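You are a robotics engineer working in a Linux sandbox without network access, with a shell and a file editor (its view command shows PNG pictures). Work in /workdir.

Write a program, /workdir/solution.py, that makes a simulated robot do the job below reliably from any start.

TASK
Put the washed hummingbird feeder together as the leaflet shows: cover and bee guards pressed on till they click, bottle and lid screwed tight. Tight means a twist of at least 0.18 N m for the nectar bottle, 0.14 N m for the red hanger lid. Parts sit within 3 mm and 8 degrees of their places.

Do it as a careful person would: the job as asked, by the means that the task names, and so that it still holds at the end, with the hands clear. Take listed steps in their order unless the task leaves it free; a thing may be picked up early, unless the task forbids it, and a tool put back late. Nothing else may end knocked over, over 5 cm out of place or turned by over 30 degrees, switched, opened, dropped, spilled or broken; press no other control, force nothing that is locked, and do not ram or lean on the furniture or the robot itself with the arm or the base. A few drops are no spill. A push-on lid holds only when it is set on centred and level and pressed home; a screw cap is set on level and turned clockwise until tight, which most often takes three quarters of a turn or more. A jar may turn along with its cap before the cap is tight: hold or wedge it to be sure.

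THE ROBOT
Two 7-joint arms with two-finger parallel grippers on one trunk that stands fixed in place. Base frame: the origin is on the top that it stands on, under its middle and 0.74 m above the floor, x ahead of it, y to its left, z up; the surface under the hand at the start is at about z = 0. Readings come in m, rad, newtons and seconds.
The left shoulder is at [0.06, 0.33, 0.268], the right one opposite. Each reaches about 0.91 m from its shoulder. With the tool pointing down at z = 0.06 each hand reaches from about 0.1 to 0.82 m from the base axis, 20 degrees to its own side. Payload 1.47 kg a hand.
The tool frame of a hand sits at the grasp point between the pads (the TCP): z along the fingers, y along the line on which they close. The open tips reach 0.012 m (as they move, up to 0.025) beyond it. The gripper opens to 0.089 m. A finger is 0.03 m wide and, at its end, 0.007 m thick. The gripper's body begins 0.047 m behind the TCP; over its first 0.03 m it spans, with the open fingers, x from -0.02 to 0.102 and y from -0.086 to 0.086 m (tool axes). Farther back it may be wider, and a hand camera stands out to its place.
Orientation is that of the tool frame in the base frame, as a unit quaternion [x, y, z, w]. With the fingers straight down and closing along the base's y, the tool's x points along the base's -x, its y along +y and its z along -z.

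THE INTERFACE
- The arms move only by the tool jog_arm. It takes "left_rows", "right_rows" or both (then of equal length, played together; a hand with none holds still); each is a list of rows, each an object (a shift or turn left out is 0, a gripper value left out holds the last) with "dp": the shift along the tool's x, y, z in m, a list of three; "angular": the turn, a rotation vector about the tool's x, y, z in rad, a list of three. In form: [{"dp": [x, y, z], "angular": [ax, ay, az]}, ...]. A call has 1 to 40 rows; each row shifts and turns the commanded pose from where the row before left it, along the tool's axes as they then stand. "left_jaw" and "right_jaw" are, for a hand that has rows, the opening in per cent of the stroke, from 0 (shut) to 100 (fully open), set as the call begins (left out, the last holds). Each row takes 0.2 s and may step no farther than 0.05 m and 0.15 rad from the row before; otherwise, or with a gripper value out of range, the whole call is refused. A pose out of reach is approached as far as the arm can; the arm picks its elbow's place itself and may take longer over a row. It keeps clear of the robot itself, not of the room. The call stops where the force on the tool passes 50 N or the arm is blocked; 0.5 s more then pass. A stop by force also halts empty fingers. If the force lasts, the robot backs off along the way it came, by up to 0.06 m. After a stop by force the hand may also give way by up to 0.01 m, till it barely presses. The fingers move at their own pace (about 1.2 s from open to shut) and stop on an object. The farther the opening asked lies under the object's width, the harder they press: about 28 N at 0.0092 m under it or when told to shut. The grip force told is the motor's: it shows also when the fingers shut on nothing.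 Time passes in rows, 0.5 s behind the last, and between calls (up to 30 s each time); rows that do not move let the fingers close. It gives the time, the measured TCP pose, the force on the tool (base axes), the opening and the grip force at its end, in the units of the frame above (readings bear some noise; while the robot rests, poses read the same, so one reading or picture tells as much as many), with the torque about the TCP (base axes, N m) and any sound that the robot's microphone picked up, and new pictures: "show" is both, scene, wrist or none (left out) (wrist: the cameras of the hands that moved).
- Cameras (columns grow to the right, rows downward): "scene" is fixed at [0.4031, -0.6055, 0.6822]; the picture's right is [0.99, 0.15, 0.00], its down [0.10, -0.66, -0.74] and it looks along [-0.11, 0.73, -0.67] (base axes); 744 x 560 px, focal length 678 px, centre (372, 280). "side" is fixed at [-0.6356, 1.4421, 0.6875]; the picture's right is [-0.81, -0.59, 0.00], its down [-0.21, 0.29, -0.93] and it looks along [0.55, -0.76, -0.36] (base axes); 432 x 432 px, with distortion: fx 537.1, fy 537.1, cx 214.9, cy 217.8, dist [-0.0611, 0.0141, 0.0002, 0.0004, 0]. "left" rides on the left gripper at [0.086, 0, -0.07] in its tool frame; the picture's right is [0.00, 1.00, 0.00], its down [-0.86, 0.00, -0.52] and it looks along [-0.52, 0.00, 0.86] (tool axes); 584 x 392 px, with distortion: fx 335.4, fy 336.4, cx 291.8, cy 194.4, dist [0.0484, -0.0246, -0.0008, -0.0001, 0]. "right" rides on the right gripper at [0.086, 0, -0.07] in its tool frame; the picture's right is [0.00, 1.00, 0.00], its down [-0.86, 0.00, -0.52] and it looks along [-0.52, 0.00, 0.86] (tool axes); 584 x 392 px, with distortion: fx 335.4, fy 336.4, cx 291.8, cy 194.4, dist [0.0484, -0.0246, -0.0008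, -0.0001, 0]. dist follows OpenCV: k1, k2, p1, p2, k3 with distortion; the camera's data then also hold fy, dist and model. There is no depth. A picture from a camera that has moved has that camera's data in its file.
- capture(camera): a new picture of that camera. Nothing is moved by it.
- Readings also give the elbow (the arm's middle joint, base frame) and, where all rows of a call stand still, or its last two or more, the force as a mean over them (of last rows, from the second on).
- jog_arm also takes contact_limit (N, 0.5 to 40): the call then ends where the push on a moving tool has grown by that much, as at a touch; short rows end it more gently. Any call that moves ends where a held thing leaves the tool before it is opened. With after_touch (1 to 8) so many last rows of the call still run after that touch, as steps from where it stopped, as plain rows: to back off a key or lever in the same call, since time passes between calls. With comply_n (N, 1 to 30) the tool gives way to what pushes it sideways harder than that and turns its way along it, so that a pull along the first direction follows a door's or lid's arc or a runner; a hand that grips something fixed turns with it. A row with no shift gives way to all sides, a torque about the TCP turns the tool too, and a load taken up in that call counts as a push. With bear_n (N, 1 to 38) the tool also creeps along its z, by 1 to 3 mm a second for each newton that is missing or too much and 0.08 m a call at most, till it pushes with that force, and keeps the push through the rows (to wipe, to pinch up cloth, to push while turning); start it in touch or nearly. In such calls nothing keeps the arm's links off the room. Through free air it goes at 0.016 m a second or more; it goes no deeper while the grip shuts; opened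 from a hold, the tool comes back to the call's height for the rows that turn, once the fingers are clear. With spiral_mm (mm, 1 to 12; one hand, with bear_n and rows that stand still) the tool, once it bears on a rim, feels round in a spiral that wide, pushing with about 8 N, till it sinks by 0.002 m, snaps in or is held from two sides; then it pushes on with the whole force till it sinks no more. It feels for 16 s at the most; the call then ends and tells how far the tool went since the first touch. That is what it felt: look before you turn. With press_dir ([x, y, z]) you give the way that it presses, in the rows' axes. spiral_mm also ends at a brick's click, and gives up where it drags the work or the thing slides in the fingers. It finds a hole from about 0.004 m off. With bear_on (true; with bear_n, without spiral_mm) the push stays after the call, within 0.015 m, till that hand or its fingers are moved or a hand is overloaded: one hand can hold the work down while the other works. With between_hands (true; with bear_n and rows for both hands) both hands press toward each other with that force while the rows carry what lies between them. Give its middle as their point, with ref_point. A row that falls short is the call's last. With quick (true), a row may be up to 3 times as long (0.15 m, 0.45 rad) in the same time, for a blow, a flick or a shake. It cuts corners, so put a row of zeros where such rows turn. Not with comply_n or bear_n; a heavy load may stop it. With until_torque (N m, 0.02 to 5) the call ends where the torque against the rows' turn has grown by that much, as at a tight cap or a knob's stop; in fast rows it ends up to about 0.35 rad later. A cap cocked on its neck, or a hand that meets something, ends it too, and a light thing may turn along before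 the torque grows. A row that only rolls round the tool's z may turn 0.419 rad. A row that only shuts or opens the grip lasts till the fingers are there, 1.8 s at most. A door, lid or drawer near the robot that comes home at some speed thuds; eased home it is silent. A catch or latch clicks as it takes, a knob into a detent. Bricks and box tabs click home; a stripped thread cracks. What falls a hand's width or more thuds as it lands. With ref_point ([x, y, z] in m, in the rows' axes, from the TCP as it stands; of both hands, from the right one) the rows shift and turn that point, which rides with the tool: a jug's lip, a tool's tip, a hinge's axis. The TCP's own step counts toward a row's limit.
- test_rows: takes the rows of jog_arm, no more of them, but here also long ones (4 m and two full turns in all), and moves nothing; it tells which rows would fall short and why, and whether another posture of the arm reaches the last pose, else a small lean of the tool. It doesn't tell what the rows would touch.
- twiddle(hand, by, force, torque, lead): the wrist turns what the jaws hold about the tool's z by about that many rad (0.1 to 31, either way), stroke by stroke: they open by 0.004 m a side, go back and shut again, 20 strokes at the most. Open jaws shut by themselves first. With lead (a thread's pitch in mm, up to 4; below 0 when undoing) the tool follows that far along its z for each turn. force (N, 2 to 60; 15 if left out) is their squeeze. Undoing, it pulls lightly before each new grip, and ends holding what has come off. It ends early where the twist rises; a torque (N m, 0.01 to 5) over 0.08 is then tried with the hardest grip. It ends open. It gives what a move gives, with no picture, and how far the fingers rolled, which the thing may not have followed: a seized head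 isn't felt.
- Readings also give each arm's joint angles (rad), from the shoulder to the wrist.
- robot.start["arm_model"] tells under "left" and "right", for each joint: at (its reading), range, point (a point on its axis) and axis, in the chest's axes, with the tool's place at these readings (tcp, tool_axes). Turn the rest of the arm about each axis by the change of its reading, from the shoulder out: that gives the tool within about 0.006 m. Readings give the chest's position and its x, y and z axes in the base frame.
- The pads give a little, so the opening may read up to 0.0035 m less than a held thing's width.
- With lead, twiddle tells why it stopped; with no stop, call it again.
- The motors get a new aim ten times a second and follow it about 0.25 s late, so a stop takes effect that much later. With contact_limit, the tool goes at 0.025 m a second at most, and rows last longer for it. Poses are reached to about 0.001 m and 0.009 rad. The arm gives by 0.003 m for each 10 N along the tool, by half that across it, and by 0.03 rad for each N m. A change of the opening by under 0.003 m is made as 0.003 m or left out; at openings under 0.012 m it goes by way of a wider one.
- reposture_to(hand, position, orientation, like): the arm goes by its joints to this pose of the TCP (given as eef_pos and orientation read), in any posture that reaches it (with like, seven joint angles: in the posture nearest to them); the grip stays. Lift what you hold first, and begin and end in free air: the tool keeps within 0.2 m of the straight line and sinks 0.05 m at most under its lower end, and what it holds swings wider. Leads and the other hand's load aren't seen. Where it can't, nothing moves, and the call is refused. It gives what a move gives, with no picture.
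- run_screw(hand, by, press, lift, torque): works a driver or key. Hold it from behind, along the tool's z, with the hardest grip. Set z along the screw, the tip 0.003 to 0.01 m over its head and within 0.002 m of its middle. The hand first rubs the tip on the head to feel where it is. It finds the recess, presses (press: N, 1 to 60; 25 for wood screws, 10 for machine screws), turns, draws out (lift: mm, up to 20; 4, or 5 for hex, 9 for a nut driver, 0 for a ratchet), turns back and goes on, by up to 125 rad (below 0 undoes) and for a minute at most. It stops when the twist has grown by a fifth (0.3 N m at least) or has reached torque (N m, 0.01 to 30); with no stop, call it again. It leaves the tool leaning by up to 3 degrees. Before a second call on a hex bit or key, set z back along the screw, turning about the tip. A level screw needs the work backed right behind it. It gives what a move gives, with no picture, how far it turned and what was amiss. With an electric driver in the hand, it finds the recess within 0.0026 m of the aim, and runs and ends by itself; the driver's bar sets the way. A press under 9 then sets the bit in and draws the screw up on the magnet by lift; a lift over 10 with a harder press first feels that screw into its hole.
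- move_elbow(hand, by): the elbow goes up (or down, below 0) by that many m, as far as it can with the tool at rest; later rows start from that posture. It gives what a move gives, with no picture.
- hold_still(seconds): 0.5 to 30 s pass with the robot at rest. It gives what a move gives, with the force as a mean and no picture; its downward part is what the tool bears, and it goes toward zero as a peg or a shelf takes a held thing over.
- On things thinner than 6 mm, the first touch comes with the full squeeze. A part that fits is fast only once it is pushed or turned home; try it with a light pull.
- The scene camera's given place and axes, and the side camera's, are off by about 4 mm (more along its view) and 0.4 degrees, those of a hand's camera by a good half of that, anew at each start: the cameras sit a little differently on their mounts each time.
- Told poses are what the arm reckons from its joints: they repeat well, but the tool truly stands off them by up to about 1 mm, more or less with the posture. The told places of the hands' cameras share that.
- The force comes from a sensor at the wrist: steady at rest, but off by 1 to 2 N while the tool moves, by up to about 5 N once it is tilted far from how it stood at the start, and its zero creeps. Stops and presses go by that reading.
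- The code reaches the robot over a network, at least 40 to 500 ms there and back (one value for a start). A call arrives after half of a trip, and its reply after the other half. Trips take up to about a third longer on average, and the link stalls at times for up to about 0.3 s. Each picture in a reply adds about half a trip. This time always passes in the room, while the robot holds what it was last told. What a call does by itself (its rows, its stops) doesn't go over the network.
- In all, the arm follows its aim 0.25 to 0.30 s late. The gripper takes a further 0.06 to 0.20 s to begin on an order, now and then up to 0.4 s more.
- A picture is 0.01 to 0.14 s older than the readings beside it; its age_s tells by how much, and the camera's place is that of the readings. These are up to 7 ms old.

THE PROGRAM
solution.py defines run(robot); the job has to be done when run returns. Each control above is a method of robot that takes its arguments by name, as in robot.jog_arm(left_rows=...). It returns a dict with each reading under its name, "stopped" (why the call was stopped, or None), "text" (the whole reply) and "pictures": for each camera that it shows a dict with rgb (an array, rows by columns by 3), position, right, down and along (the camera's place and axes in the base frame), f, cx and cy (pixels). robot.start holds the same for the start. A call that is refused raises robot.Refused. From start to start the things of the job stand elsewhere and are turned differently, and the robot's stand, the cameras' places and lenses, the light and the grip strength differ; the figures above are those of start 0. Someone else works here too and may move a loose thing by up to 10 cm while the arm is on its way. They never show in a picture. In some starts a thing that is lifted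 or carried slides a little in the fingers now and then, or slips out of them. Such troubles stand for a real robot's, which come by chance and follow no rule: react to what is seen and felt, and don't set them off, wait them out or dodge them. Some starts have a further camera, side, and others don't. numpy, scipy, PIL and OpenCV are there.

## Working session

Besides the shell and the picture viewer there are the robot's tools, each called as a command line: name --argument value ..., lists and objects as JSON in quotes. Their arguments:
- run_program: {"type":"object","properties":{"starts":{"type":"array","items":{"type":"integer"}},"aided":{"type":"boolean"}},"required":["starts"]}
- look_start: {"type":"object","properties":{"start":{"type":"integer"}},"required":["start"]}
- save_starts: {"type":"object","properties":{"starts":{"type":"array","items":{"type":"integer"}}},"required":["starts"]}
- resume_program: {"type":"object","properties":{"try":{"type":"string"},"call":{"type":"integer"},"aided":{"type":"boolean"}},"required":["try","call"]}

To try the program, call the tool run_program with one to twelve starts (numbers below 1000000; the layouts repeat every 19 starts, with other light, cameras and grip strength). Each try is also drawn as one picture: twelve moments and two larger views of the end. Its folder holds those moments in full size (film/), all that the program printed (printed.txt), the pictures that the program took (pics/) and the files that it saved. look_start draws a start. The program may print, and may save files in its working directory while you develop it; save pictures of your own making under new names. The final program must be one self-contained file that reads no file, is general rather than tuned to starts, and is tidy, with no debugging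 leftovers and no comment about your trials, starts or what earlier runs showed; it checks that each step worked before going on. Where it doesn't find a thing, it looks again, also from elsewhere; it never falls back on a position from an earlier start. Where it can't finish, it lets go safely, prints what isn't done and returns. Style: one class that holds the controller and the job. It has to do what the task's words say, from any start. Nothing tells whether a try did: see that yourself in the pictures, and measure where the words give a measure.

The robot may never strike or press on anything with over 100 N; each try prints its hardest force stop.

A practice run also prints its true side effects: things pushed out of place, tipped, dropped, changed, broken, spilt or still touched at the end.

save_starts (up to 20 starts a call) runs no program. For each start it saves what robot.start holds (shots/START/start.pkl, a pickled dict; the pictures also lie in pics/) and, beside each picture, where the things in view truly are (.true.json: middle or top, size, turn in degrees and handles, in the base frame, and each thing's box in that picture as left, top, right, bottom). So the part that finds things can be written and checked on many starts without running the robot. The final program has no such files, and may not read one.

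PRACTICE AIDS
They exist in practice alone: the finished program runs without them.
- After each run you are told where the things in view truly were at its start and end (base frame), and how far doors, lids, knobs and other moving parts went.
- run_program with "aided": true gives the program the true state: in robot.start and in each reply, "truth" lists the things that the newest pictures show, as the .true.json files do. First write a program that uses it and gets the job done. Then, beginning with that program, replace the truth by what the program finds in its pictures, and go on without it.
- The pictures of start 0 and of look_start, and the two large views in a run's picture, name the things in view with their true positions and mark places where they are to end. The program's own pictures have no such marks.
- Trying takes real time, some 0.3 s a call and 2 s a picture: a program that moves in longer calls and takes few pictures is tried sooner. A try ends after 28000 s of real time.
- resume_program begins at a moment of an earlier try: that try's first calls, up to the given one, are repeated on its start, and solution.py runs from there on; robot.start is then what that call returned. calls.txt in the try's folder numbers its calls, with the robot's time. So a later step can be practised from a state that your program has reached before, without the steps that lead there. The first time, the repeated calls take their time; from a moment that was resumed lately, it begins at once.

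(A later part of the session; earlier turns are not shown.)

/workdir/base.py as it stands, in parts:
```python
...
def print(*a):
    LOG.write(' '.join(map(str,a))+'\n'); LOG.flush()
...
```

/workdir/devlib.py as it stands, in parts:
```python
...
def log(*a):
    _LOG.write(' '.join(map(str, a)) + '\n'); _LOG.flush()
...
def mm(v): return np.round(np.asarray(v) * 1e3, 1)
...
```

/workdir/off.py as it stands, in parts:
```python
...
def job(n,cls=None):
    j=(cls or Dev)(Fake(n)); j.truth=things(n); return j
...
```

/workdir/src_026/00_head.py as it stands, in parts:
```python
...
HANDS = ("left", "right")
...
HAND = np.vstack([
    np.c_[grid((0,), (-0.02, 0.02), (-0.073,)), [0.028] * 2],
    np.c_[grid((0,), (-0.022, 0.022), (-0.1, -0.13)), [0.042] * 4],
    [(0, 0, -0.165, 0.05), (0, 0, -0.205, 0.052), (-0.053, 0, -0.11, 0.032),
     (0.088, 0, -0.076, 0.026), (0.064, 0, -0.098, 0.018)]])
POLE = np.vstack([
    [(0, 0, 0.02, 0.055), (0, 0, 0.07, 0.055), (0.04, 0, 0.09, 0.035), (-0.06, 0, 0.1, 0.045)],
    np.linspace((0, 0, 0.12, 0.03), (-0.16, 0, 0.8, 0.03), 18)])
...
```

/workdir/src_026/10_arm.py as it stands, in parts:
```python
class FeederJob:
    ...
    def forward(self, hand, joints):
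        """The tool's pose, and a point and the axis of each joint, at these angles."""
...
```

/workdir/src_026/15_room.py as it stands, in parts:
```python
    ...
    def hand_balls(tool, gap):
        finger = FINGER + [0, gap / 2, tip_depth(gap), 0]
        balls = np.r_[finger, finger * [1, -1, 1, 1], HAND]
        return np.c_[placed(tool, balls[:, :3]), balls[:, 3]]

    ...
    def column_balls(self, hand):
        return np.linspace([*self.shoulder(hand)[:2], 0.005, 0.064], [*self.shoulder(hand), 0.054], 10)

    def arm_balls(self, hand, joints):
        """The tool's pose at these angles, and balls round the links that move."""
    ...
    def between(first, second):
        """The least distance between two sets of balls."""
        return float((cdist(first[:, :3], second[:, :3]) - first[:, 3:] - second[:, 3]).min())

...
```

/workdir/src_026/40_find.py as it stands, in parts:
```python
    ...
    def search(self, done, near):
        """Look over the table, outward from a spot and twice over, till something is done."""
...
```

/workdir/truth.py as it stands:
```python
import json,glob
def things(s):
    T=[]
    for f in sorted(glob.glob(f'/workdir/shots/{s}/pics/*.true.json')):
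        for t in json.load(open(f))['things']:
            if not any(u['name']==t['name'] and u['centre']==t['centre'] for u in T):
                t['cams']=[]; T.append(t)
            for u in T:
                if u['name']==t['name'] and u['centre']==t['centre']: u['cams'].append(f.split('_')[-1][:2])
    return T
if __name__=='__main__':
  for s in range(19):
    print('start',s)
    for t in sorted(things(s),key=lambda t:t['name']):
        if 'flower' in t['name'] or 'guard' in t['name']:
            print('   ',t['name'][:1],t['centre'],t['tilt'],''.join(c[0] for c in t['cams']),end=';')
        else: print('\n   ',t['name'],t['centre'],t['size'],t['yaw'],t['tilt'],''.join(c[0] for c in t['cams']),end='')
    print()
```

```bash
cd /workdir && cat src/60_steps* src/90_run*; cat dev.py xr.py lg.sh ev.sh
```

```text
    # ----------------------------------------------------------- the assembly

    def spokes(self, view, pose):
        """The perch's pose, turned so that x runs along a spoke."""
        angles = np.arange(-45, 45, 1.0) * DEGREE
        spokes = rings((66, 4), (70, 4), (74, 4), points=4)
        pixels = self.project(view, np.array([placed(pose, spokes @ turn(angle * UP).T) for angle in angles]))
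        shown = self.shows(view, pixels)
        green = self.sample(view.rgb @ np.float32(GREEN), pixels)
        score = ((green - np.median(green[shown])) * shown).sum(axis=1)
        return pose[0], pose[1] @ turn(angles[np.argmax(np.convolve(score, [1, 2, 2, 2, 1], "same"))] * UP)

    def measure_feeder(self, view):
        """Measure the feeder in a near picture; tell whether it shows."""
        anchor = self.anchor()
        self.notice(view)
        if anchor.kind == "cover":
            bare = self.without(view, self.fitted("flower") + self.fitted("guard") + self.fitted("lid"))
            found = self.fit(bare, "cover", anchor.pose, 0.005)
        else:
            found = self.fit(view, "rim", self.feeder(), 0.005)
            found.pose = raised(found.pose, anchor.pose[0][2])
        if found.quality < 0.35 or found.seen < 0.12:
            return False
        self.relocate(anchor, found.pose)
        anchor.blur = self.blur(view, found.pose)
        if anchor.kind == "cover":
            tops = PORTS + [0.007 * UP * self.taken("guard", port) for port in range(4)]
            marks = self.port_marks(view, anchor.pose, tops)
            if marks and apart(marks.pose[0], anchor.pose[0]) < 0.001 + 0.001 * (len(marks.marks) > 2):
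                self.relocate(anchor, marks.pose)
        return True

    def find_feeder(self):
        """Look for the feeder, which is not where it was."""
        anchor = self.anchor()
        anchor.trust = 0.0
        if not self.search(lambda: anchor.trust > 0.3, anchor.pose[0]):
            raise Setback("the feeder is not to be seen")

    def seat(self, port=None):
        """The middle of the feeder, or of one of its ports, on the table's level."""
        return placed(self.feeder(), [0, 0, 0] if port is None else PORTS[port] * [1, 1, 0])

    def taken(self, kind, port):
        return any(apart(part.pose[0], self.seat(port)) < 0.01 for part in self.fitted(kind))

    def settings(self, part, port):
        """Tool poses that hold a part upright over its seat, on the table's level, with room for the fingers."""
        own = azimuth(self.feeder()[1][:, 0])
        across = azimuth(inverse(part.in_hand)[1][:, 1]) - np.pi / 2
        if port is not None:
            yaws = own + port * np.pi / 2 - across + np.array([0, np.pi])
        elif part.kind in ("cover", "seal"):
            yaws = own + (np.pi / 4 - across) * (part.kind == "seal") + np.arange(4) * np.pi / 2
        else:
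            yaws = np.arange(0, 360, 15) * DEGREE
        return [chained((self.seat(port), turn(yaw * UP)), inverse(part.in_hand)) for yaw in yaws]

    def bring(self, part, port):
        """Carry a held part to its seat on the feeder and line it up just above."""
        hand, seat, shown = self.holder(part), SEATS[part.kind], False
        feeder = [other for other in self.parts if other.fitted]
        for _ in range(7):
            # The camera looks almost level past the bottle; it sees the feeder only from farther back.
            back = 0.065 * (part.kind == "bottle" and not shown)
            options = [(0, hand, [(tool[0] + seat.over * UP - back * level(azimuth(tool[1][:, 2])), tool[1]),
                                  raised(tool, seat.entry), raised(tool, seat.stop)])
                       for tool in self.settings(part, port)]
            plan = self.choose(self.plans(options, seat.open, feeder))
            if plan is None:
                raise Setback(f"the {hand} hand cannot bring the {part.kind} to its place")
            if shown and self.is_near(hand, plan.poses[0], 0.008, 0.15):
                return self.align(hand, raised(plan.poses[1], 0.004))
            self.travel(plan)
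            view = self.look(hand, plan.poses[0])
            if not self.check_hold(view, part):
                raise Setback(f"the {part.kind} has slid in the fingers")
            if back or part.kind != "bottle":
                shown = self.measure_feeder(view)
            if not shown:
                self.find_feeder()
        raise Setback(f"the {part.kind} does not get lined up with its place")

    def height(self, part):
        return self.carried(part)[0][2]

    def is_fast(self, hand, part):
        """Try a part with a light pull; if the feeder comes up with it, that is set down again."""
        self.lift(hand, 0.02, step=0.004, still=6)
        if self.load(hand) < part.load + 0.7:
            return False
        self.lower(hand, 0.025, 4)
        return True

    def sink(self, part):
        """Lower a held part into its seat; if it catches above that, let it feel its way in."""
        hand, seat = self.holder(part), SEATS[part.kind]
        for feeling in (None, None, dict(bear_n=5), dict(bear_n=8, spiral_mm=3)):
            if feeling:
                self.jog(hand, still=8, press_dir=(-UP @ self.tool(hand)[1]).tolist(), **feeling)
            if self.height(part) > seat.stop + seat.play:
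                self.lower(hand, self.height(part) - seat.stop + 0.003, 2.5)
            if self.height(part) <= seat.stop + seat.play:
                return
        if not self.is_fast(hand, part):
            raise Setback(f"the {part.kind} does not go into its place")

    def press(self, hand, part):
        """Grip a seated part anew, higher up, and press it down harder and harder, till it has clicked and stays so."""
        grip, seat = part.grip, SEATS[part.kind]
        height = seat.stop + grip.tips + 0.002 + tip_depth(grip.width)
        for rounds in count():
            position, rotation = self.tool(hand)
            hold = np.r_[position[:2], height], heading(azimuth(rotation[:, 0]))
            self.jog(hand, gap=seat.open)
            if self.clicked:
                return
            self.jog(hand, raised(hold, 0.014), step=0.015)
            self.align(hand, raised(hold, 0.002))
            self.jog(hand, hold, still=1)
            self.take_hold(hand, part)
            if rounds == 4:
                break
            for force in PRESSES[part.kind]:
                if not self.clicked:
                    self.jog(hand, still=8, bear_n=force)
        part.in_hand = chained(inverse(hold), (np.r_[position[:2], seat.stop], part.pose[1]))
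        if not self.is_fast(hand, part):
            self.held[hand], part.fitted = part, False
            raise Setback(f"the {part.kind} does not click")
        self.jog(hand, gap=seat.open)

    def attach(self, part, port):
        """Note that a part has become one of the feeder."""
        part.pose = self.seat(port) + SEATS[part.kind].home * UP, turn(azimuth(part.pose[1][:, 0]) * UP)
        part.fitted = True

    def site_basin(self):
        """See that the basin stands where the feeder can be built, and move it if not."""
        def cost(spot):
            return (apart(spot, basin.pose[0]) - 10 * min(self.from_parts(spot[None])[0], 0.115)
                    + sum(max(abs(apart(spot, self.shoulder(hand)) - 0.47), 0.12) for hand in HANDS))

        basin = self.find("basin")
        if self.from_parts(basin.pose[0][None], [basin])[0] < 0.096 or not self.builders(basin.pose[0], 0.03):
            if not self.pick(basin, HANDS, "fit") and not self.pick(basin, HANDS, "move"):
                raise Setback("the basin is out of reach")
            spots = sorted(self.free_spots(basin, 0.095), key=cost)
            self.put_down(basin, (spot for spot in spots if self.builders(spot, 0.04)), lambda pose: True)
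        basin.fitted = True

    def is_seated(self, view, part):
        """Whether a picture shows a part in its place on the feeder."""
        shown = self.measure_feeder(view)
        if part.kind == "cover":
            return shown
        if part.kind == "perch":
            found = self.fit(view, "perch", part.pose, 0.005, [0.005] * 3 + [0.1, 0.1, 0])
            return found.quality > 0.4 and found.pose[1][2, 2] > np.cos(4 * DEGREE)
        if part.kind == "seal":
            top = placed(part.pose, rings((12.7, 6), points=24))
            pixels = self.project(view, top[np.argsort(cdist(top, [view.camera[0]])[:, 0])[12:]])
            red, green = (np.median(self.sample(view.rgb[..., channel], pixels)) + 8 for channel in (0, 1))
            return red < 1.9 * green
        found = max((self.fit(view, part.kind, (part.pose[0], turn(yaw * DEGREE * UP)), 0.003) for yaw in (0, 24, 48)),
                    key=lambda found: found.quality)
        return found.quality * found.seen > 0.4 and apart(found.pose[0], part.pose[0]) < 0.005

    def check_seat(self, hand, part):
        """Rise and see that a part sits in its place; one that is screwed is felt instead, as that is done."""
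        height = SEATS[part.kind].stop + inverse(part.in_hand)[0][2] + (0.09 if part.kind == "perch" else 0.07)
        self.lift(hand, height - self.tool(hand)[0][2], step=0.015)
        if part.kind in SCREWS:
            return
        for rise in (0, 0.03, 0.03):
            view = self.open_look(hand, raised(self.aim(hand), rise))
            if self.is_seated(view, part):
                if part.kind == "perch":
                    self.relocate(part, self.spokes(view, part.pose))
                return
        self.forget(part)
        raise Setback(f"the {part.kind} does not sit in its place")

    def fit_part(self, kind):
        """Fetch a part, set it in its place, and press it home if it is one that clicks."""
        part = self.fetch(kind)
        hand, self.clicked = self.holder(part), False
        port = next(port for port in range(4) if not self.taken(kind, port)) if COUNT[kind] == 4 else None
        try:
            self.bring(part, port)
            self.sink(part)
            if kind in SCREWS:
                self.lower(hand, 0.003, 5)
            self.release(hand, SEATS[kind].open)
            self.attach(part, port)
        except Setback:
            # A part that slips out right over its seat may well have dropped into it.
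            if part in self.parts or apart(self.missed[kind], self.seat(port)) > 0.015:
                raise
            self.parts.append(part)
            self.attach(part, port)
            self.jog(hand, gap=SEATS[kind].open)
            self.check_seat(hand, part)
            self.jog(hand, (np.r_[self.seat(port)[:2], self.tool(hand)[0][2]], self.tool(hand)[1]))
        if kind in PRESSES:
            self.press(hand, part)
        self.check_seat(hand, part)

    def over_feeder(self, heights):
        """A plan that brings an open hand upright over the feeder's middle, turned back as far as it can screw."""
        spot, feeder = self.seat(), [part for part in self.parts if part.fitted]
        options = []
        for hand in HANDS:
            yaws = azimuth(spot - self.shoulder(hand)) + np.arange(2.2, -2.3, -0.2)
            room = min(self.room(self.hand_balls((spot + heights[-1] * UP, heading(yaw)), 0.08), feeder) for yaw in yaws)
            if room > 0.01:
                options.append((apart(self.tool(hand)[0], spot), hand,
                                [(spot + height * UP, heading(yaws[0])) for height in heights]))
        plan = self.choose(self.plans(options, 0.08, feeder))
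        if plan is None:
            raise Setback("no hand has room to turn over the feeder")
        return plan

    def roll(self, hand, angle, step, **options):
        """Turn a tool about its own axis, clockwise as it looks; tell why it stopped, or None."""
        number = int(abs(angle) / step) + 1
        self.aims.pop(hand, None)
        return self.call("jog_arm", **{hand + "_rows": [dict(angular=[0, 0, angle / number])] * number}, **options)["stopped"]

    def turn_back(self, hand, angle):
        """Open the fingers and turn them back round what they held."""
        position = self.tool(hand)[0]
        self.jog(hand, gap=0.075)
        self.roll(hand, -angle, 0.4)
        self.jog(hand, (position, heading(azimuth(self.tool(hand)[1][:, 0]))), still=1)

    def take_hold(self, hand, part):
        self.jog(hand, gap=0)
        if abs(self.gap(hand) - GRIPS[part.kind].width) > 0.004:
            self.forget(part)
            raise Setback(f"the {part.kind} is not in its place")

    def screw_in(self, hand, part):
        """Turn a part, stroke by stroke, till it meets its seat; the palm then feels that it is all the way down."""
        screw = SCREWS[part.kind]
        for _ in range(12):
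            self.take_hold(hand, part)
            before = self.joints(hand)[6]
            stopped = self.roll(hand, STROKE_TURN, 0.148, bear_n=8, until_torque=0.07)
            self.turn_back(hand, abs(self.joints(hand)[6] - before))
            if stopped:
                self.lower(hand, self.tool(hand)[0][2] - screw.palm + 0.005, 3)
                if self.tool(hand)[0][2] < screw.palm + 0.0025:
                    return
                self.lift(hand, screw.stroke - self.tool(hand)[0][2])
                self.roll(hand, STROKE_TURN, 0.4)
                self.take_hold(hand, part)
                self.roll(hand, -STROKE_TURN, 0.148, bear_n=5)
        raise Setback(f"the {part.kind} does not screw in")

    def screw(self, part):
        """Screw a part in, then tighten it while pressing the feeder to the table so that that stays."""
        screw = SCREWS[part.kind]
        plan = self.over_feeder((0.24, screw.stroke, screw.palm))
        hand = plan.hand
        self.travel(plan)
        if not self.measure_feeder(self.open_look(hand, plan.poses[0])):
            self.find_feeder()
            raise Setback("the feeder was not where it had been")
        self.align(hand, (self.seat() + (screw.stroke + 0.035) * UP, plan.poses[0][1]))
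        self.lower(hand, self.tool(hand)[0][2] - screw.stroke, 5)
        self.screw_in(hand, part)
        self.lift(hand, max(screw.firm - self.tool(hand)[0][2], 0))
        self.take_hold(hand, part)
        for twist in screw.twists:
            self.jog(hand, still=8, bear_n=screw.push, bear_on=True)
            part.tight = bool(self.roll(hand, 0.7, 0.02, bear_n=screw.push, until_torque=twist))
            self.jog(hand, still=5)
        self.jog(hand, gap=0.08)
        self.lift(hand, 0.24 - self.tool(hand)[0][2], step=0.015)
        self.measure_feeder(self.open_look(hand))
        if not part.tight:
            raise Setback(f"the {part.kind} has not become tight")

    # ------------------------------------------------------------------ the job

    def recover(self):
        """After a setback: rise clear of the work, and put down what a hand still holds."""
        for hand in HANDS:
            part = self.held[hand]
            if not part and self.gap(hand) < 0.07:
                self.jog(hand, gap=self.gap(hand) + 0.012)
            if self.passage(hand, self.joints(hand)) < 0.03:
                self.lift(hand, 0.06, step=0.015)
            if part:
                self.set_aside(part)

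    def give_up(self):
        """Let go safely: on a free spot if that can be done, or else on whatever is below."""
        with suppress(Setback, self.robot.Refused):
            self.recover()
        for hand, part in self.held.items():
            if part:
                with suppress(Setback, self.robot.Refused):
                    self.lower(hand, self.tool(hand)[0][2], 3)
                self.release(hand, part.grip.open)
                self.lift(hand, 0.1, step=0.015)

    def steps_left(self):
        """The steps that are still to do, in the leaflet's order, as (name, action)."""
        steps = [("finding the parts", self.survey)] if self.leaflet is None else []
        for kind, number in COUNT.items():
            fitted = self.fitted(kind)
            action = self.site_basin if kind == "basin" else partial(self.fit_part, kind)
            steps += [(f"placing {kind} {index + 1} of {number}", action) for index in range(len(fitted), number)]
            if kind in SCREWS and not any(part.tight for part in fitted):
                steps.append((f"screwing the {kind} tight", partial(self.screw, *fitted)))
        return steps

    def run(self):
        setbacks, troubled = Counter(), False
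        while (steps := self.steps_left()) and setbacks[steps[0][0]] < self.TRIES:
            name, action = steps[0]
            try:
                if troubled:
                    self.recover()
                action()
                troubled = False
            except (Setback, self.robot.Refused) as trouble:
                self.report(f"Setback in {name}: {trouble}")
                setbacks[name] += 1
                troubled = True
        if steps:
            self.give_up()
        self.report("Not done: " + ", ".join(name for name, _ in steps) if steps else "The feeder is put together.")

    def report(self, text):
        print(text)
def run(robot):
    FeederJob(robot).run()


# ===================================================================== DEV ONLY
import os, pickle, time, sys, traceback
np.set_printoptions(suppress=True, precision=4, linewidth=200)
_LOG = open('log.txt', 'w') if os.path.basename(os.getcwd()) != 'workdir' and os.path.exists('.link') else sys.stdout
def log(*a):
    _LOG.write(' '.join(map(str, a)) + '\n'); _LOG.flush()
NAMES = dict(basin='nectar basin', perch='green perch ring', cover='red basin cover', flower='white feeder flower', guard='yellow bee guard', seal='black seal ring', bottle='nectar bottle', lid='red hanger lid')
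def mm(v): return np.round(np.asarray(v) * 1e3, 1)
def dg(v): return np.round(np.degrees(v), 1)
def pp(pose): return f"{mm(pose[0])} r{dg(Rotation.from_matrix(pose[1]).as_rotvec())}"
class Dev(FeederJob):
    n = 0; nv = 0; truth = None
    def call(self, control, **a):
        try:
            r = super().call(control, **a)
        except self.robot.Refused as e:
            log('REFUSED', control, str(e)[:300], np.round(a.get('like', 0), 2), np.round(a.get('position', 0), 3)); raise
        if control != 'test_rows': self.n += 1
        if r.get('truth'): self.truth = r['truth']
        hs = [a['hand']] if 'hand' in a else [h for h in HANDS if h + '_rows' in a]
        extra = [l[:260] for l in r['text'].split('\n') if not l.startswith(('left_', 'right_', 'chest', 'time:')) and 'joints allow' not in l]
        opt = {k: (round(v, 2) if isinstance(v, float) else v) for k, v in a.items() if k not in ('hand', 'left_rows', 'right_rows', 'position', 'orientation', 'like', 'show')}
        s = f"{self.n} t{self.readings['time']:.0f} {control[:4]} {opt or ''}"
        for h in hs if 'time' in r else []:
            p, R = self.tool(h)
            s += f" {h[0]} {mm(p)} yaw{dg(azimuth(-R[:,1])-np.pi/2):.0f} z{dg(R[:2,2])} F{r[h+'_contact_force']} T{r[h+'_wrist_torque']} gap{r[h+'_finger_gap']*1e3:.1f}/{r[h+'_grip_force']}"
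            if control == 'reposture_to': s += f" q{np.round(self.joints(h),2)}"
        log(s, extra or '')
        return r
    def view(self, picture, hand=None):
        v = super().view(picture, hand); self.nv += 1; v.name = f'v{self.nv:03d}'
        if _LOG is not sys.stdout:
            d = dict(vars(v)); d['rgb'] = None; d['truth'] = self.truth; d['call'] = self.n
            pickle.dump(d, open(v.name + '.pkl', 'wb')); cv2.imwrite(v.name + '.png', np.asarray(picture['rgb'])[..., ::-1])
            log('   view', v.name)
        return v
    def true(self, kind, near=None):
        T = [t for t in self.truth if t['name'] == NAMES[kind]]
        if near is not None: T.sort(key=lambda t: apart(t['centre'], near))
        return T
    def true_pose(self, t):
        c = np.array(t['centre'], float)
        if 'bottle' in t['name'] and t['tilt'] > 45:
            ax = -level(t['yaw'] * DEGREE); return c - .056 * ax, turn(np.cross(UP, ax) * np.pi / 2)
        return np.array([c[0], c[1], max(0, t['foot_top_z'][0])]), turn(t['yaw'] * DEGREE * UP)
    def tell(self, *kinds):
        self.call('capture', camera='scene')
        for k in kinds:
            for t in self.true(k): log('   TRUE', k, mm(t['centre']), 'yaw', t['yaw'], 'tilt', t['tilt'], mm(t['foot_top_z']), {a: b for a, b in t.items() if a not in ('name', 'centre', 'yaw', 'tilt', 'foot_top_z', 'size', 'box')} or '')
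def load_view(path):
    d = pickle.load(open(path + '.pkl', 'rb')); d['rgb'] = cv2.imread(path + '.png')[..., ::-1].astype(np.float32)
    return SimpleNamespace(**d)
class Run(Dev):
    TRIES = 5
    def report(self, text):
        log('##', text); print(text)
        if _LOG is not sys.stdout:
            d = {k: v for k, v in vars(self).items() if k not in ('robot', 'numbers')}; d['readings'] = {k: v for k, v in self.readings.items() if k != 'pictures'}
            G = [(p, p.gripped) for p in self.parts]
            for p, g in G: p.gripped = None
            pickle.dump(d, open(f'state{self.n:03d}.pkl', 'wb'))
            for p, g in G: p.gripped = g
    def enter(self, view, kind, found, part=None):
        n = len(self.parts); p = super().enter(view, kind, found, part)
        if len(self.parts) > n and self.truth:
            c = middle(found.pose, kind); e = min([apart(t['centre'], c) for t in self.true(kind)] + [9])
            log('   NEW', 'FALSE' if e > .025 else 'true', kind, view.name, view.hand, mm(c), f'q{found.quality:.2f} s{found.seen:.2f} c{found.contrast:.0f} blur{p.blur*1e3:.0f}')
        return p
    def cmp(self, tag, kind, pose):
        if not self.truth: return log('  ', tag, kind, pp(pose))
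        c = placed(pose, [0, 0, .056 if kind == 'bottle' else 0]); T = self.true(kind, c)
        if not T: return log('  ', tag, kind, pp(pose), 'no truth')
        t = T[0]; e = np.array(t['centre']) - c
        if kind != 'bottle': e[2] = t['foot_top_z'][0] - c[2]
        log('  ', tag, kind, pp(pose), 'true-own', mm(e), 'yaw', t['yaw'], 'tilt', t['tilt'])
    def measure(self, view, part):
        r = super().measure(view, part); self.cmp('measure', part.kind, part.pose); return r
    def measure_feeder(self, view):
        r = super().measure_feeder(view); a = self.anchor(); self.cmp(f'feeder{"" if r else " NONE"}', a.kind, a.pose); return r
    def check_hold(self, view, part):
        if _LOG is not sys.stdout: pickle.dump((part.kind, part.in_hand, part.gripped.name), open(view.name + '.hold', 'wb'))
        r = super().check_hold(view, part); self.cmp('hold', part.kind, self.carried(part)); return r
    def steadiness(self, view, part):
        r = super().steadiness(view, part); log('   inhand', part.kind, f'steady {r:.2f}'); return r
    def sighted_hold(self, view, part):
        f = super().sighted_hold(view, part); log('   inhand', part.kind, 'd', mm(f.pose[0] - part.in_hand[0]), dg(turn_between(part.in_hand[1], f.pose[1])), f'q{f.quality:.2f} seen{f.seen:.2f}')
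        return f
    def attach(self, part, port=None):
        super().attach(part, port); self.cmp('attach', part.kind, part.pose)
    def is_seated(self, view, part):
        r = super().is_seated(view, part)
        if not r: log('   NOT SEATED', part.kind)
        return r
    def forget(self, part):
        log('   FORGET', part.kind, pp(part.pose)); super().forget(part)
    def survey(self):
        super().survey(); log('leaflet', pp(self.leaflet), self.wall)
        for p in self.parts: self.cmp(f'survey trust{p.trust:.2f} blur{p.blur*1e3:.0f}', p.kind, p.pose)
    def call(self, control, **a):
        r = super().call(control, **a)
        for h in HANDS:
            if (a.get('hand') == h or h + '_rows' in a) and self.leaflet is not None:
                b = self.robot_balls(h); w = (self.from_leaflet(b[:, :3]) - b[:, 3]).min(); o = self.between(b, self.robot_balls(HANDS[h == 'left']))
                if min(w, o) < 0.008: log('   CLOSE', h, 'leaf/wall', mm(w), 'other', mm(o), np.round(self.joints(h), 2))
        return r
def run(robot):
    j = Run(robot); j.truth = robot.start.get('truth'); t0 = time.process_time()
    try: j.run()
    except Exception: log(traceback.format_exc()); raise
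    finally: log('cpu', time.process_time() - t0)
#!/bin/sh
# lg.sh run [from-pattern]: compact log
cat /workdir/runs/$1*/log.txt | sed -e "s/jog_ //; s/'//g; s/: the force on the tool changed.*/ touch]/; s/left_jaw/jaw/; s/right_jaw/jaw/; s/  */ /g" | grep -v "capt {camera" | awk '/^ view/{printf " %s",$2;next}{printf "\n%s",$0}' | cut -c1-${W:-230}
#!/bin/sh
# ev.sh run pattern [before] [after] [max] : log around the first matches
W=${W:-200} /workdir/lg.sh $1 | sed -e 's/ F\[[^]]*\] T\[[^]]*\]//' | grep -m${5:-1} -B${3:-8} -A${4:-4} -E "$2"
```

```bash
cd /workdir && grep -h REFUSED runs/02[56]*/log.txt | cut -c1-330 | sort | uniq -c | head -50; ./ev.sh 026_start206 REFUSED 14 30 1
```

```text
      1 REFUSED reposture_to it found no way there; nothing moved [ 1.25 -1.73  0.    2.7  -0.    1.66  0.  ] [ 0.1   -0.209  0.356]
      4 REFUSED reposture_to it found no way there; nothing moved [ 1.39  0.35  0.    2.21  1.95  0.61 -2.48] [ 0.09  -0.233  0.088]
      8 REFUSED reposture_to it found no way there; nothing moved [ 1.39  0.36  0.    2.21  1.95  0.61 -2.48] [ 0.09  -0.236  0.088]
      1 REFUSED reposture_to it found no way there; nothing moved [ 1.64 -0.85  0.    1.72 -0.    1.75  0.  ] [0.044 0.114 0.606]
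      3 REFUSED reposture_to it found no way there; nothing moved [-0.14 -0.58  0.83  2.94  2.06  0.51 -1.73] [0.361 0.138 0.123]
      2 REFUSED reposture_to it found no way there; nothing moved [-0.16 -0.52  0.84  2.94  2.3   0.43 -2.14] [0.367 0.158 0.11 ]
      1 REFUSED reposture_to it found no way there; nothing moved [-0.16 -0.52  0.84  3.    2.54  0.34 -2.22] [0.354 0.204 0.09 ]
      1 REFUSED reposture_to it found no way there; nothing moved [-0.18 -0.53  0.87  2.96  2.36  0.42 -2.14] [0.365 0.169 0.105]
      1 REFUSED reposture_to it found no way there; nothing moved [-0.18 -0.54  0.87  3.    2.53  0.35 -2.19] [0.354 0.204 0.09 ]
      1 REFUSED reposture_to it found no way there; nothing moved [-0.19 -0.54  0.88  2.92  2.17  0.49 -2.05] [0.367 0.135 0.118]
      1 REFUSED reposture_to it found no way there; nothing moved [-0.21 -0.56  0.92  2.95  2.27  0.46 -2.05] [0.364 0.157 0.108]
      3 REFUSED reposture_to it found no way there; nothing moved [-0.25 -0.61  1.    3.02  2.48  0.4  -2.05] [0.354 0.204 0.09 ]
      1 REFUSED reposture_to it found no way there; nothing moved [-0.27  0.04  0.7   2.39 -0.33  0.97  0.33] [0.412 0.219 0.1  ]
      1 REFUSED reposture_to it found no way there; nothing moved [-0.41 -1.18  0.    2.12  0.1   1.95 -0.32] [0.177 0.352 0.472]
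      3 REFUSED reposture_to it found no way there; nothing moved [-1.03 -1.56  0.05  2.42 -0.28  1.99  0.62] [0.032 0.411 0.403]
      1 REFUSED reposture_to it found no way there; nothing moved [-1.68 -1.55  0.    2.51  0.7   0.86 -0.63] [0.128 0.523 0.625]
      7 REFUSED reposture_to it found no way there; nothing moved [-1.93 -1.69  0.    2.7  -0.    1.61  0.  ] [0.011 0.462 0.356]
371 t698 l [353.4 212.5 86.7] yaw-88 z[-0. 0.2] gap14.9/28.0  v118
 inhand guard steady 0.36
 hold guard [353.5 208. 68.2] r[-67.9 -70. -68.1] true-own [ -0.5 8. -10.2] yaw 2.0 tilt 90
372 t700 repo l [360.5 200.2 86.7] yaw-28 z[-0.2 0.1] gap14.9/27.3 q[ 0.4 -0.22 0.01 2.73 0. 0.63 -0.09] 
373 t702 l [360.6 199.9 86.8] yaw-28 z[-0.2 0.1] gap14.9/27.9  v119
 inhand guard steady 0.25
 hold guard [364.5 197.8 68.3] r[-22.2 -87.9 -22.2] true-own [-6.5 3.2 -9.3] yaw 62.0 tilt 90
374 t703 l [360.2 200.1 46.7] yaw-28 z[-0.2 0.1] gap14.9/27.8 
375 t706 {contact_limit: 3} l [360.6 200. 25.5] yaw-28 z[-0.2 0.1] gap14.9/28.0 ["stopped in row 13 (left hand) touch]
376 t708 {jaw: 33.75} l [360.5 200. 25.4] yaw-28 z[-0.2 0.1] gap29.6/0.0 
377 t709 l [360.4 199.5 85. ] yaw-28 z[-0.2 0.1] gap29.6/0.1 
378 t710 repo l [361.6 199.4 205.1] yaw-28 z[-0.1 0. ] gap29.6/0.0 q[ 0.39 -0.46 0.02 2.55 0.01 1.06 -0.09] 
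379 t712 repo l [332.6 92. 184.7] yaw-44 z[ 0.8 -26.9] gap29.6/0.1 q[ 0.2 -0.51 0.32 2.71 0.82 0.83 -0.74] 
380 t714 repo l [353.7 93.7 152. ] yaw-44 z[ 17.2 -34.9] gap29.6/0.1 q[-0.02 -0.55 0.65 2.86 1.64 0.61 -1.4 ] 
REFUSED reposture_to it found no way there; nothing moved [-0.25 -0.61 1. 3.02 2.48 0.4 -2.05] [0.354 0.204 0.09 ]
REFUSED reposture_to it found no way there; nothing moved [-0.14 -0.58 0.83 2.94 2.06 0.51 -1.73] [0.361 0.138 0.123]
381 t715 repo l [358.8 111.9 138.6] yaw-41 z[ 22.5 -33.3] gap29.6/0.0 q[-0.06 -0.55 0.73 2.9 1.86 0.55 -1.57] 
REFUSED reposture_to it found no way there; nothing moved [-0.14 -0.58 0.83 2.94 2.06 0.51 -1.73] [0.361 0.138 0.123]
382 t716 repo l [360.7 124.4 130.4] yaw-40 z[ 24.8 -31.8] gap29.6/0.0 q[-0.09 -0.55 0.76 2.92 1.95 0.52 -1.66] 
REFUSED reposture_to it found no way there; nothing moved [-0.14 -0.58 0.83 2.94 2.06 0.51 -1.73] [0.361 0.138 0.123]
## Setback in placing guard 4 of 4: it found no way there; nothing moved
383 t717 {jaw: 46.79} l [360.8 124.5 130.4] yaw-40 z[ 24.8 -31.8] gap41.6/0.0 
384 t719 l [360.2 123.9 190.8] yaw-40 z[ 24.8 -31.8] gap41.6/0.0 
385 t721 repo l [377.8 67.2 223.5] yaw-93 z[ 3.9 -28.3] gap41.6/0.1 q[ 0.2 -0.41 0.32 2.55 0.78 0.81 -1.66] 
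386 t722 repo l [474. 152.3 199.7] yaw-141 z[-0. -0.3] gap41.6/0.2 q[ 0.34 -0.03 0.06 2.16 0.01 1.01 -2.06] 
387 t724 repo l [394.3 42.7 199.6] yaw-112 z[ -1.2 -30. ] gap41.6/0.1 q[ 0.15 -0.22 0.37 2.45 0.83 0.81 -2.06] 
388 t726 repo l [373.7 57. 164.6] yaw-74 z[ 15.1 -37.9] gap41.6/0.1 q[-0.07 -0.42 0.7 2.74 1.66 0.62 -2.06] 
REFUSED reposture_to it found no way there; nothing moved [-0.25 -0.61 1. 3.02 2.48 0.4 -2.05] [0.354 0.204 0.09 ]
389 t727 repo l [369.7 115.7 128. ] yaw-52 z[ 26.2 -32. ] gap41.6/0.1 q[-0.17 -0.51 0.84 2.88 2.06 0.52 -2.05] 
REFUSED reposture_to it found no way there; nothing moved [-0.25 -0.61 1. 3.02 2.48 0.4 -2.05] [0.354 0.204 0.09 ]
REFUSED reposture_to it found no way there; nothing moved [-0.21 -0.56 0.92 2.95 2.27 0.46 -2.05] [0.364 0.157 0.108]
REFUSED reposture_to it found no way there; nothing moved [-0.19 -0.54 0.88 2.92 2.17 0.49 -2.05] [0.367 0.135 0.118]
## Setback in placing guard 4 of 4: it found no way there; nothing moved
390 t729 {jaw: 60.29} l [369.8 115.5 128.1] yaw-52 z[ 26.1 -31.9] gap53.6/0.2 
REFUSED reposture_to it found no way there; nothing moved [-0.16 -0.52 0.84 3. 2.54 0.34 -2.22] [0.354 0.204 0.09 ]
REFUSED reposture_to it found no way there; nothing moved [-0.16 -0.52 0.84 2.94 2.3 0.43 -2.14] [0.367 0.158 0.11 ]
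391 t730 repo l [369.9 136.3 119.2] yaw-46 z[ 29.3 -29.6] gap53.6/0.1 q[-0.19 -0.53 0.87 2.91 2.18 0.49 -2.09] 
REFUSED reposture_to it found no way there; nothing moved [-0.16 -0.52 0.84 2.94 2.3 0.43 -2.14] [0.367 0.158 0.11 ]
## Setback in placing guard 4 of 4: it found no way there; nothing moved
392 t731 {jaw: 73.79} l [369.9 136.4 119.1] yaw-46 z[ 29.2 -29.5] gap65.6/0.1 
REFUSED reposture_to it found no way there; nothing moved [-0.18 -0.54 0.87 3. 2.53 0.35 -2.19] [0.354 0.204 0.09 ]
REFUSED reposture_to it found no way there; nothing moved [-0.18 -0.53 0.87 2.96 2.36 0.42 -2.14] [0.365 0.169 0.105]
## Setback in placing guard 4 of 4: it found no way there; nothing moved
393 t732 {jaw: 87.29} l [369.8 136.3 119.4] yaw-46 z[ 29.2 -29.5] gap77.5/0.0 
## Not done: placing guard 4 of 4, placing seal 1 of 1, placing bottle 1 of 1, screwing the bottle tight, placing lid 1 of 1, screwing the lid tight
```

```bash
cd /workdir && cat off.py; cat > t18.py <<'E'
exec(open('off.py').read())
import glob,re
j=job(0)
def feats(h,q,gap=.05):
    tool,arm=j.arm_balls(h,q); hb=j.hand_balls(tool,gap); col=j.column_balls(h)
    return dict(hand_col=j.between(hb,col),hand_up=j.between(hb,arm[:3]),hand_fore=j.between(hb[-len(HAND):],arm[3:8]),wrist_col=j.between(arm[8:],col),wrist_up=j.between(arm[8:],arm[:3]),pole=j.between(np.r_[hb,arm[3:]],POLE),uppole=j.between(arm[:3],POLE))
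ok=[];bad=[]
for f in glob.glob('runs/02[1-6]*/log.txt'):
    for l in open(f):
        m=re.search(r' repo +([lr]) .* q\[([^]]*)\]',l)
        if m: ok.append(('left' if m[1]=='l' else 'right',np.array(m[2].split(),float)))
        m=re.search(r'REFUSED reposture_to (.*) \[([^]]*)\] \[([^]]*)\]',l)
        if m:
            q=np.array(m[2].split(),float);p=np.array(m[3].split(),float)
            h=min(HANDS,key=lambda h:np.linalg.norm(j.forward(h,q)[0][0]-p))
            bad.append((h,q,f[5:-8],m[1]))
print(len(ok),len(bad))
F=[feats(h,q) for h,q in ok]
for k in F[0]: print(k,mm(np.percentile([f[k] for f in F],[0,.1,1,5])))
Q=np.array([q for h,q in ok]);print(Q.min(0),Q.max(0))
seen=set()
for h,q,f,t in bad:
    key=tuple(np.round(q,1))
    if key in seen: continue
    seen.add(key);print(f,h[0],q,{k:int(1e3*v) for k,v in feats(h,q).items()},t[:20])
E
python3 t18.py
```

```text
import pickle,sys
exec(open('/workdir/devlib.py').read())
from truth import things
class Fake:
    class Refused(Exception): pass
    def __init__(s,n): s.start=pickle.load(open(f'/workdir/shots/{n}/start.pkl','rb'))
def job(n,cls=None):
    j=(cls or Dev)(Fake(n)); j.truth=things(n); return j
STARTS=list(range(19))+[19,23,27,42,1003]

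def state(path,cls=None):
    d=pickle.load(open(path,'rb')); j=job(0,cls); vars(j).update(d); j.numbers=count(1000); return j
6464 44
hand_col [ 30.6  41.   60.7 104.3]
hand_up [-4.7 10.1 33.1 97.7]
hand_fore [-15.1   1.2  47.  107. ]
wrist_col [ 12.2  27.5  72.9 131.1]
wrist_up [-31.6   8.   74.2 112.3]
pole [-18.3  10.4  32.8  77.3]
uppole [114.3 132.3 141.8 167.5]
[-2.77 -1.82 -1.05  0.59 -2.79 -1.65 -2.94] [2.66 1.34 1.53 3.04 2.8  2.74 2.94]
025_start12 l [-1.93 -1.69  0.    2.7  -0.    1.61  0.  ] {'hand_col': 76, 'hand_up': 80, 'hand_fore': 135, 'wrist_col': 142, 'wrist_up': 122, 'pole': 53, 'uppole': 146} it found no way ther
026_start206 l [-0.25 -0.61  1.    3.02  2.48  0.4  -2.05] {'hand_col': 69, 'hand_up': 40, 'hand_fore': 131, 'wrist_col': 22, 'wrist_up': -45, 'pole': 138, 'uppole': 180} it found no way ther
026_start206 l [-0.14 -0.58  0.83  2.94  2.06  0.51 -1.73] {'hand_col': 114, 'hand_up': 82, 'hand_fore': 135, 'wrist_col': 21, 'wrist_up': -37, 'pole': 158, 'uppole': 181} it found no way ther
026_start206 l [-0.21 -0.56  0.92  2.95  2.27  0.46 -2.05] {'hand_col': 100, 'hand_up': 66, 'hand_fore': 133, 'wrist_col': 28, 'wrist_up': -38, 'pole': 151, 'uppole': 181} it found no way ther
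026_start206 l [-0.19 -0.54  0.88  2.92  2.17  0.49 -2.05] {'hand_col': 115, 'hand_up': 79, 'hand_fore': 134, 'wrist_col': 31, 'wrist_up': -33, 'pole': 158, 'uppole': 182} it found no way ther
026_start206 l [-0.16 -0.52  0.84  3.    2.54  0.34 -2.22] {'hand_col': 68, 'hand_up': 45, 'hand_fore': 128, 'wrist_col': 28, 'wrist_up': -34, 'pole': 159, 'uppole': 183} it found no way ther
026_start206 l [-0.16 -0.52  0.84  2.94  2.3   0.43 -2.14] {'hand_col': 101, 'hand_up': 70, 'hand_fore': 132, 'wrist_col': 32, 'wrist_up': -31, 'pole': 166, 'uppole': 183} it found no way ther
026_start206 l [-0.18 -0.54  0.87  3.    2.53  0.35 -2.19] {'hand_col': 69, 'hand_up': 45, 'hand_fore': 129, 'wrist_col': 29, 'wrist_up': -35, 'pole': 157, 'uppole': 182} it found no way ther
026_start206 l [-0.18 -0.53  0.87  2.96  2.36  0.42 -2.14] {'hand_col': 92, 'hand_up': 62, 'hand_fore': 132, 'wrist_col': 30, 'wrist_up': -34, 'pole': 162, 'uppole': 182} it found no way ther
026_start18 r [ 1.25 -1.73  0.    2.7  -0.    1.66  0.  ] {'hand_col': 71, 'hand_up': 75, 'hand_fore': 134, 'wrist_col': 142, 'wrist_up': 122, 'pole': 187, 'uppole': 221} it found no way ther
026_start18 l [ 1.39  0.35  0.    2.21  1.95  0.61 -2.48] {'hand_col': 326, 'hand_up': 318, 'hand_fore': 137, 'wrist_col': 197, 'wrist_up': 147, 'pole': 39, 'uppole': 206} it found no way ther
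025_start10 l [-1.68 -1.55  0.    2.51  0.7   0.86 -0.63] {'hand_col': 242, 'hand_up': 235, 'hand_fore': 142, 'wrist_col': 146, 'wrist_up': 118, 'pole': -7, 'uppole': 121} it found no way ther
026_start202 l [-0.27  0.04  0.7   2.39 -0.33  0.97  0.33] {'hand_col': 249, 'hand_up': 214, 'hand_fore': 143, 'wrist_col': 234, 'wrist_up': 173, 'pole': 282, 'uppole': 199} it found no way ther
024_start3 l [-0.32 -0.   -0.12  2.82 -0.62 -0.22 -0.78] {'hand_col': 203, 'hand_up': 200, 'hand_fore': 98, 'wrist_col': 118, 'wrist_up': 125, 'pole': 274, 'uppole': 201} it found no way ther
024_start3 l [-0.13 -0.09 -0.11  2.65 -0.69  0.46 -1.61] {'hand_col': 245, 'hand_up': 244, 'hand_fore': 133, 'wrist_col': 167, 'wrist_up': 158, 'pole': 260, 'uppole': 194} it found no way ther
025_start102 l [-1.03 -1.56  0.05  2.42 -0.28  1.99  0.62] {'hand_col': 79, 'hand_up': 101, 'hand_fore': 109, 'wrist_col': 224, 'wrist_up': 175, 'pole': -4, 'uppole': 113} it found no way ther
025_start102 l [ 1.64 -0.85  0.    1.72 -0.    1.75  0.  ] {'hand_col': 323, 'hand_up': 287, 'hand_fore': 124, 'wrist_col': 347, 'wrist_up': 249, 'pole': 122, 'uppole': 244} it found no way ther
023_start3 l [ 1.65 -0.12 -1.    2.73 -1.28 -0.34 -2.47] {'hand_col': 194, 'hand_up': 216, 'hand_fore': 90, 'wrist_col': 144, 'wrist_up': 159, 'pole': 149, 'uppole': 244} it found no way ther
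025_start13 l [-0.41 -1.18  0.    2.12  0.1   1.95 -0.32] {'hand_col': 155, 'hand_up': 142, 'hand_fore': 105, 'wrist_col': 268, 'wrist_up': 199, 'pole': 152, 'uppole': 161} it found no way ther
024_start17 r [ 0.82 -0.06  0.03  2.6  -0.65  0.53 -1.44] {'hand_col': 257, 'hand_up': 250, 'hand_fore': 135, 'wrist_col': 182, 'wrist_up': 164, 'pole': 149, 'uppole': 200} it found no way ther
```

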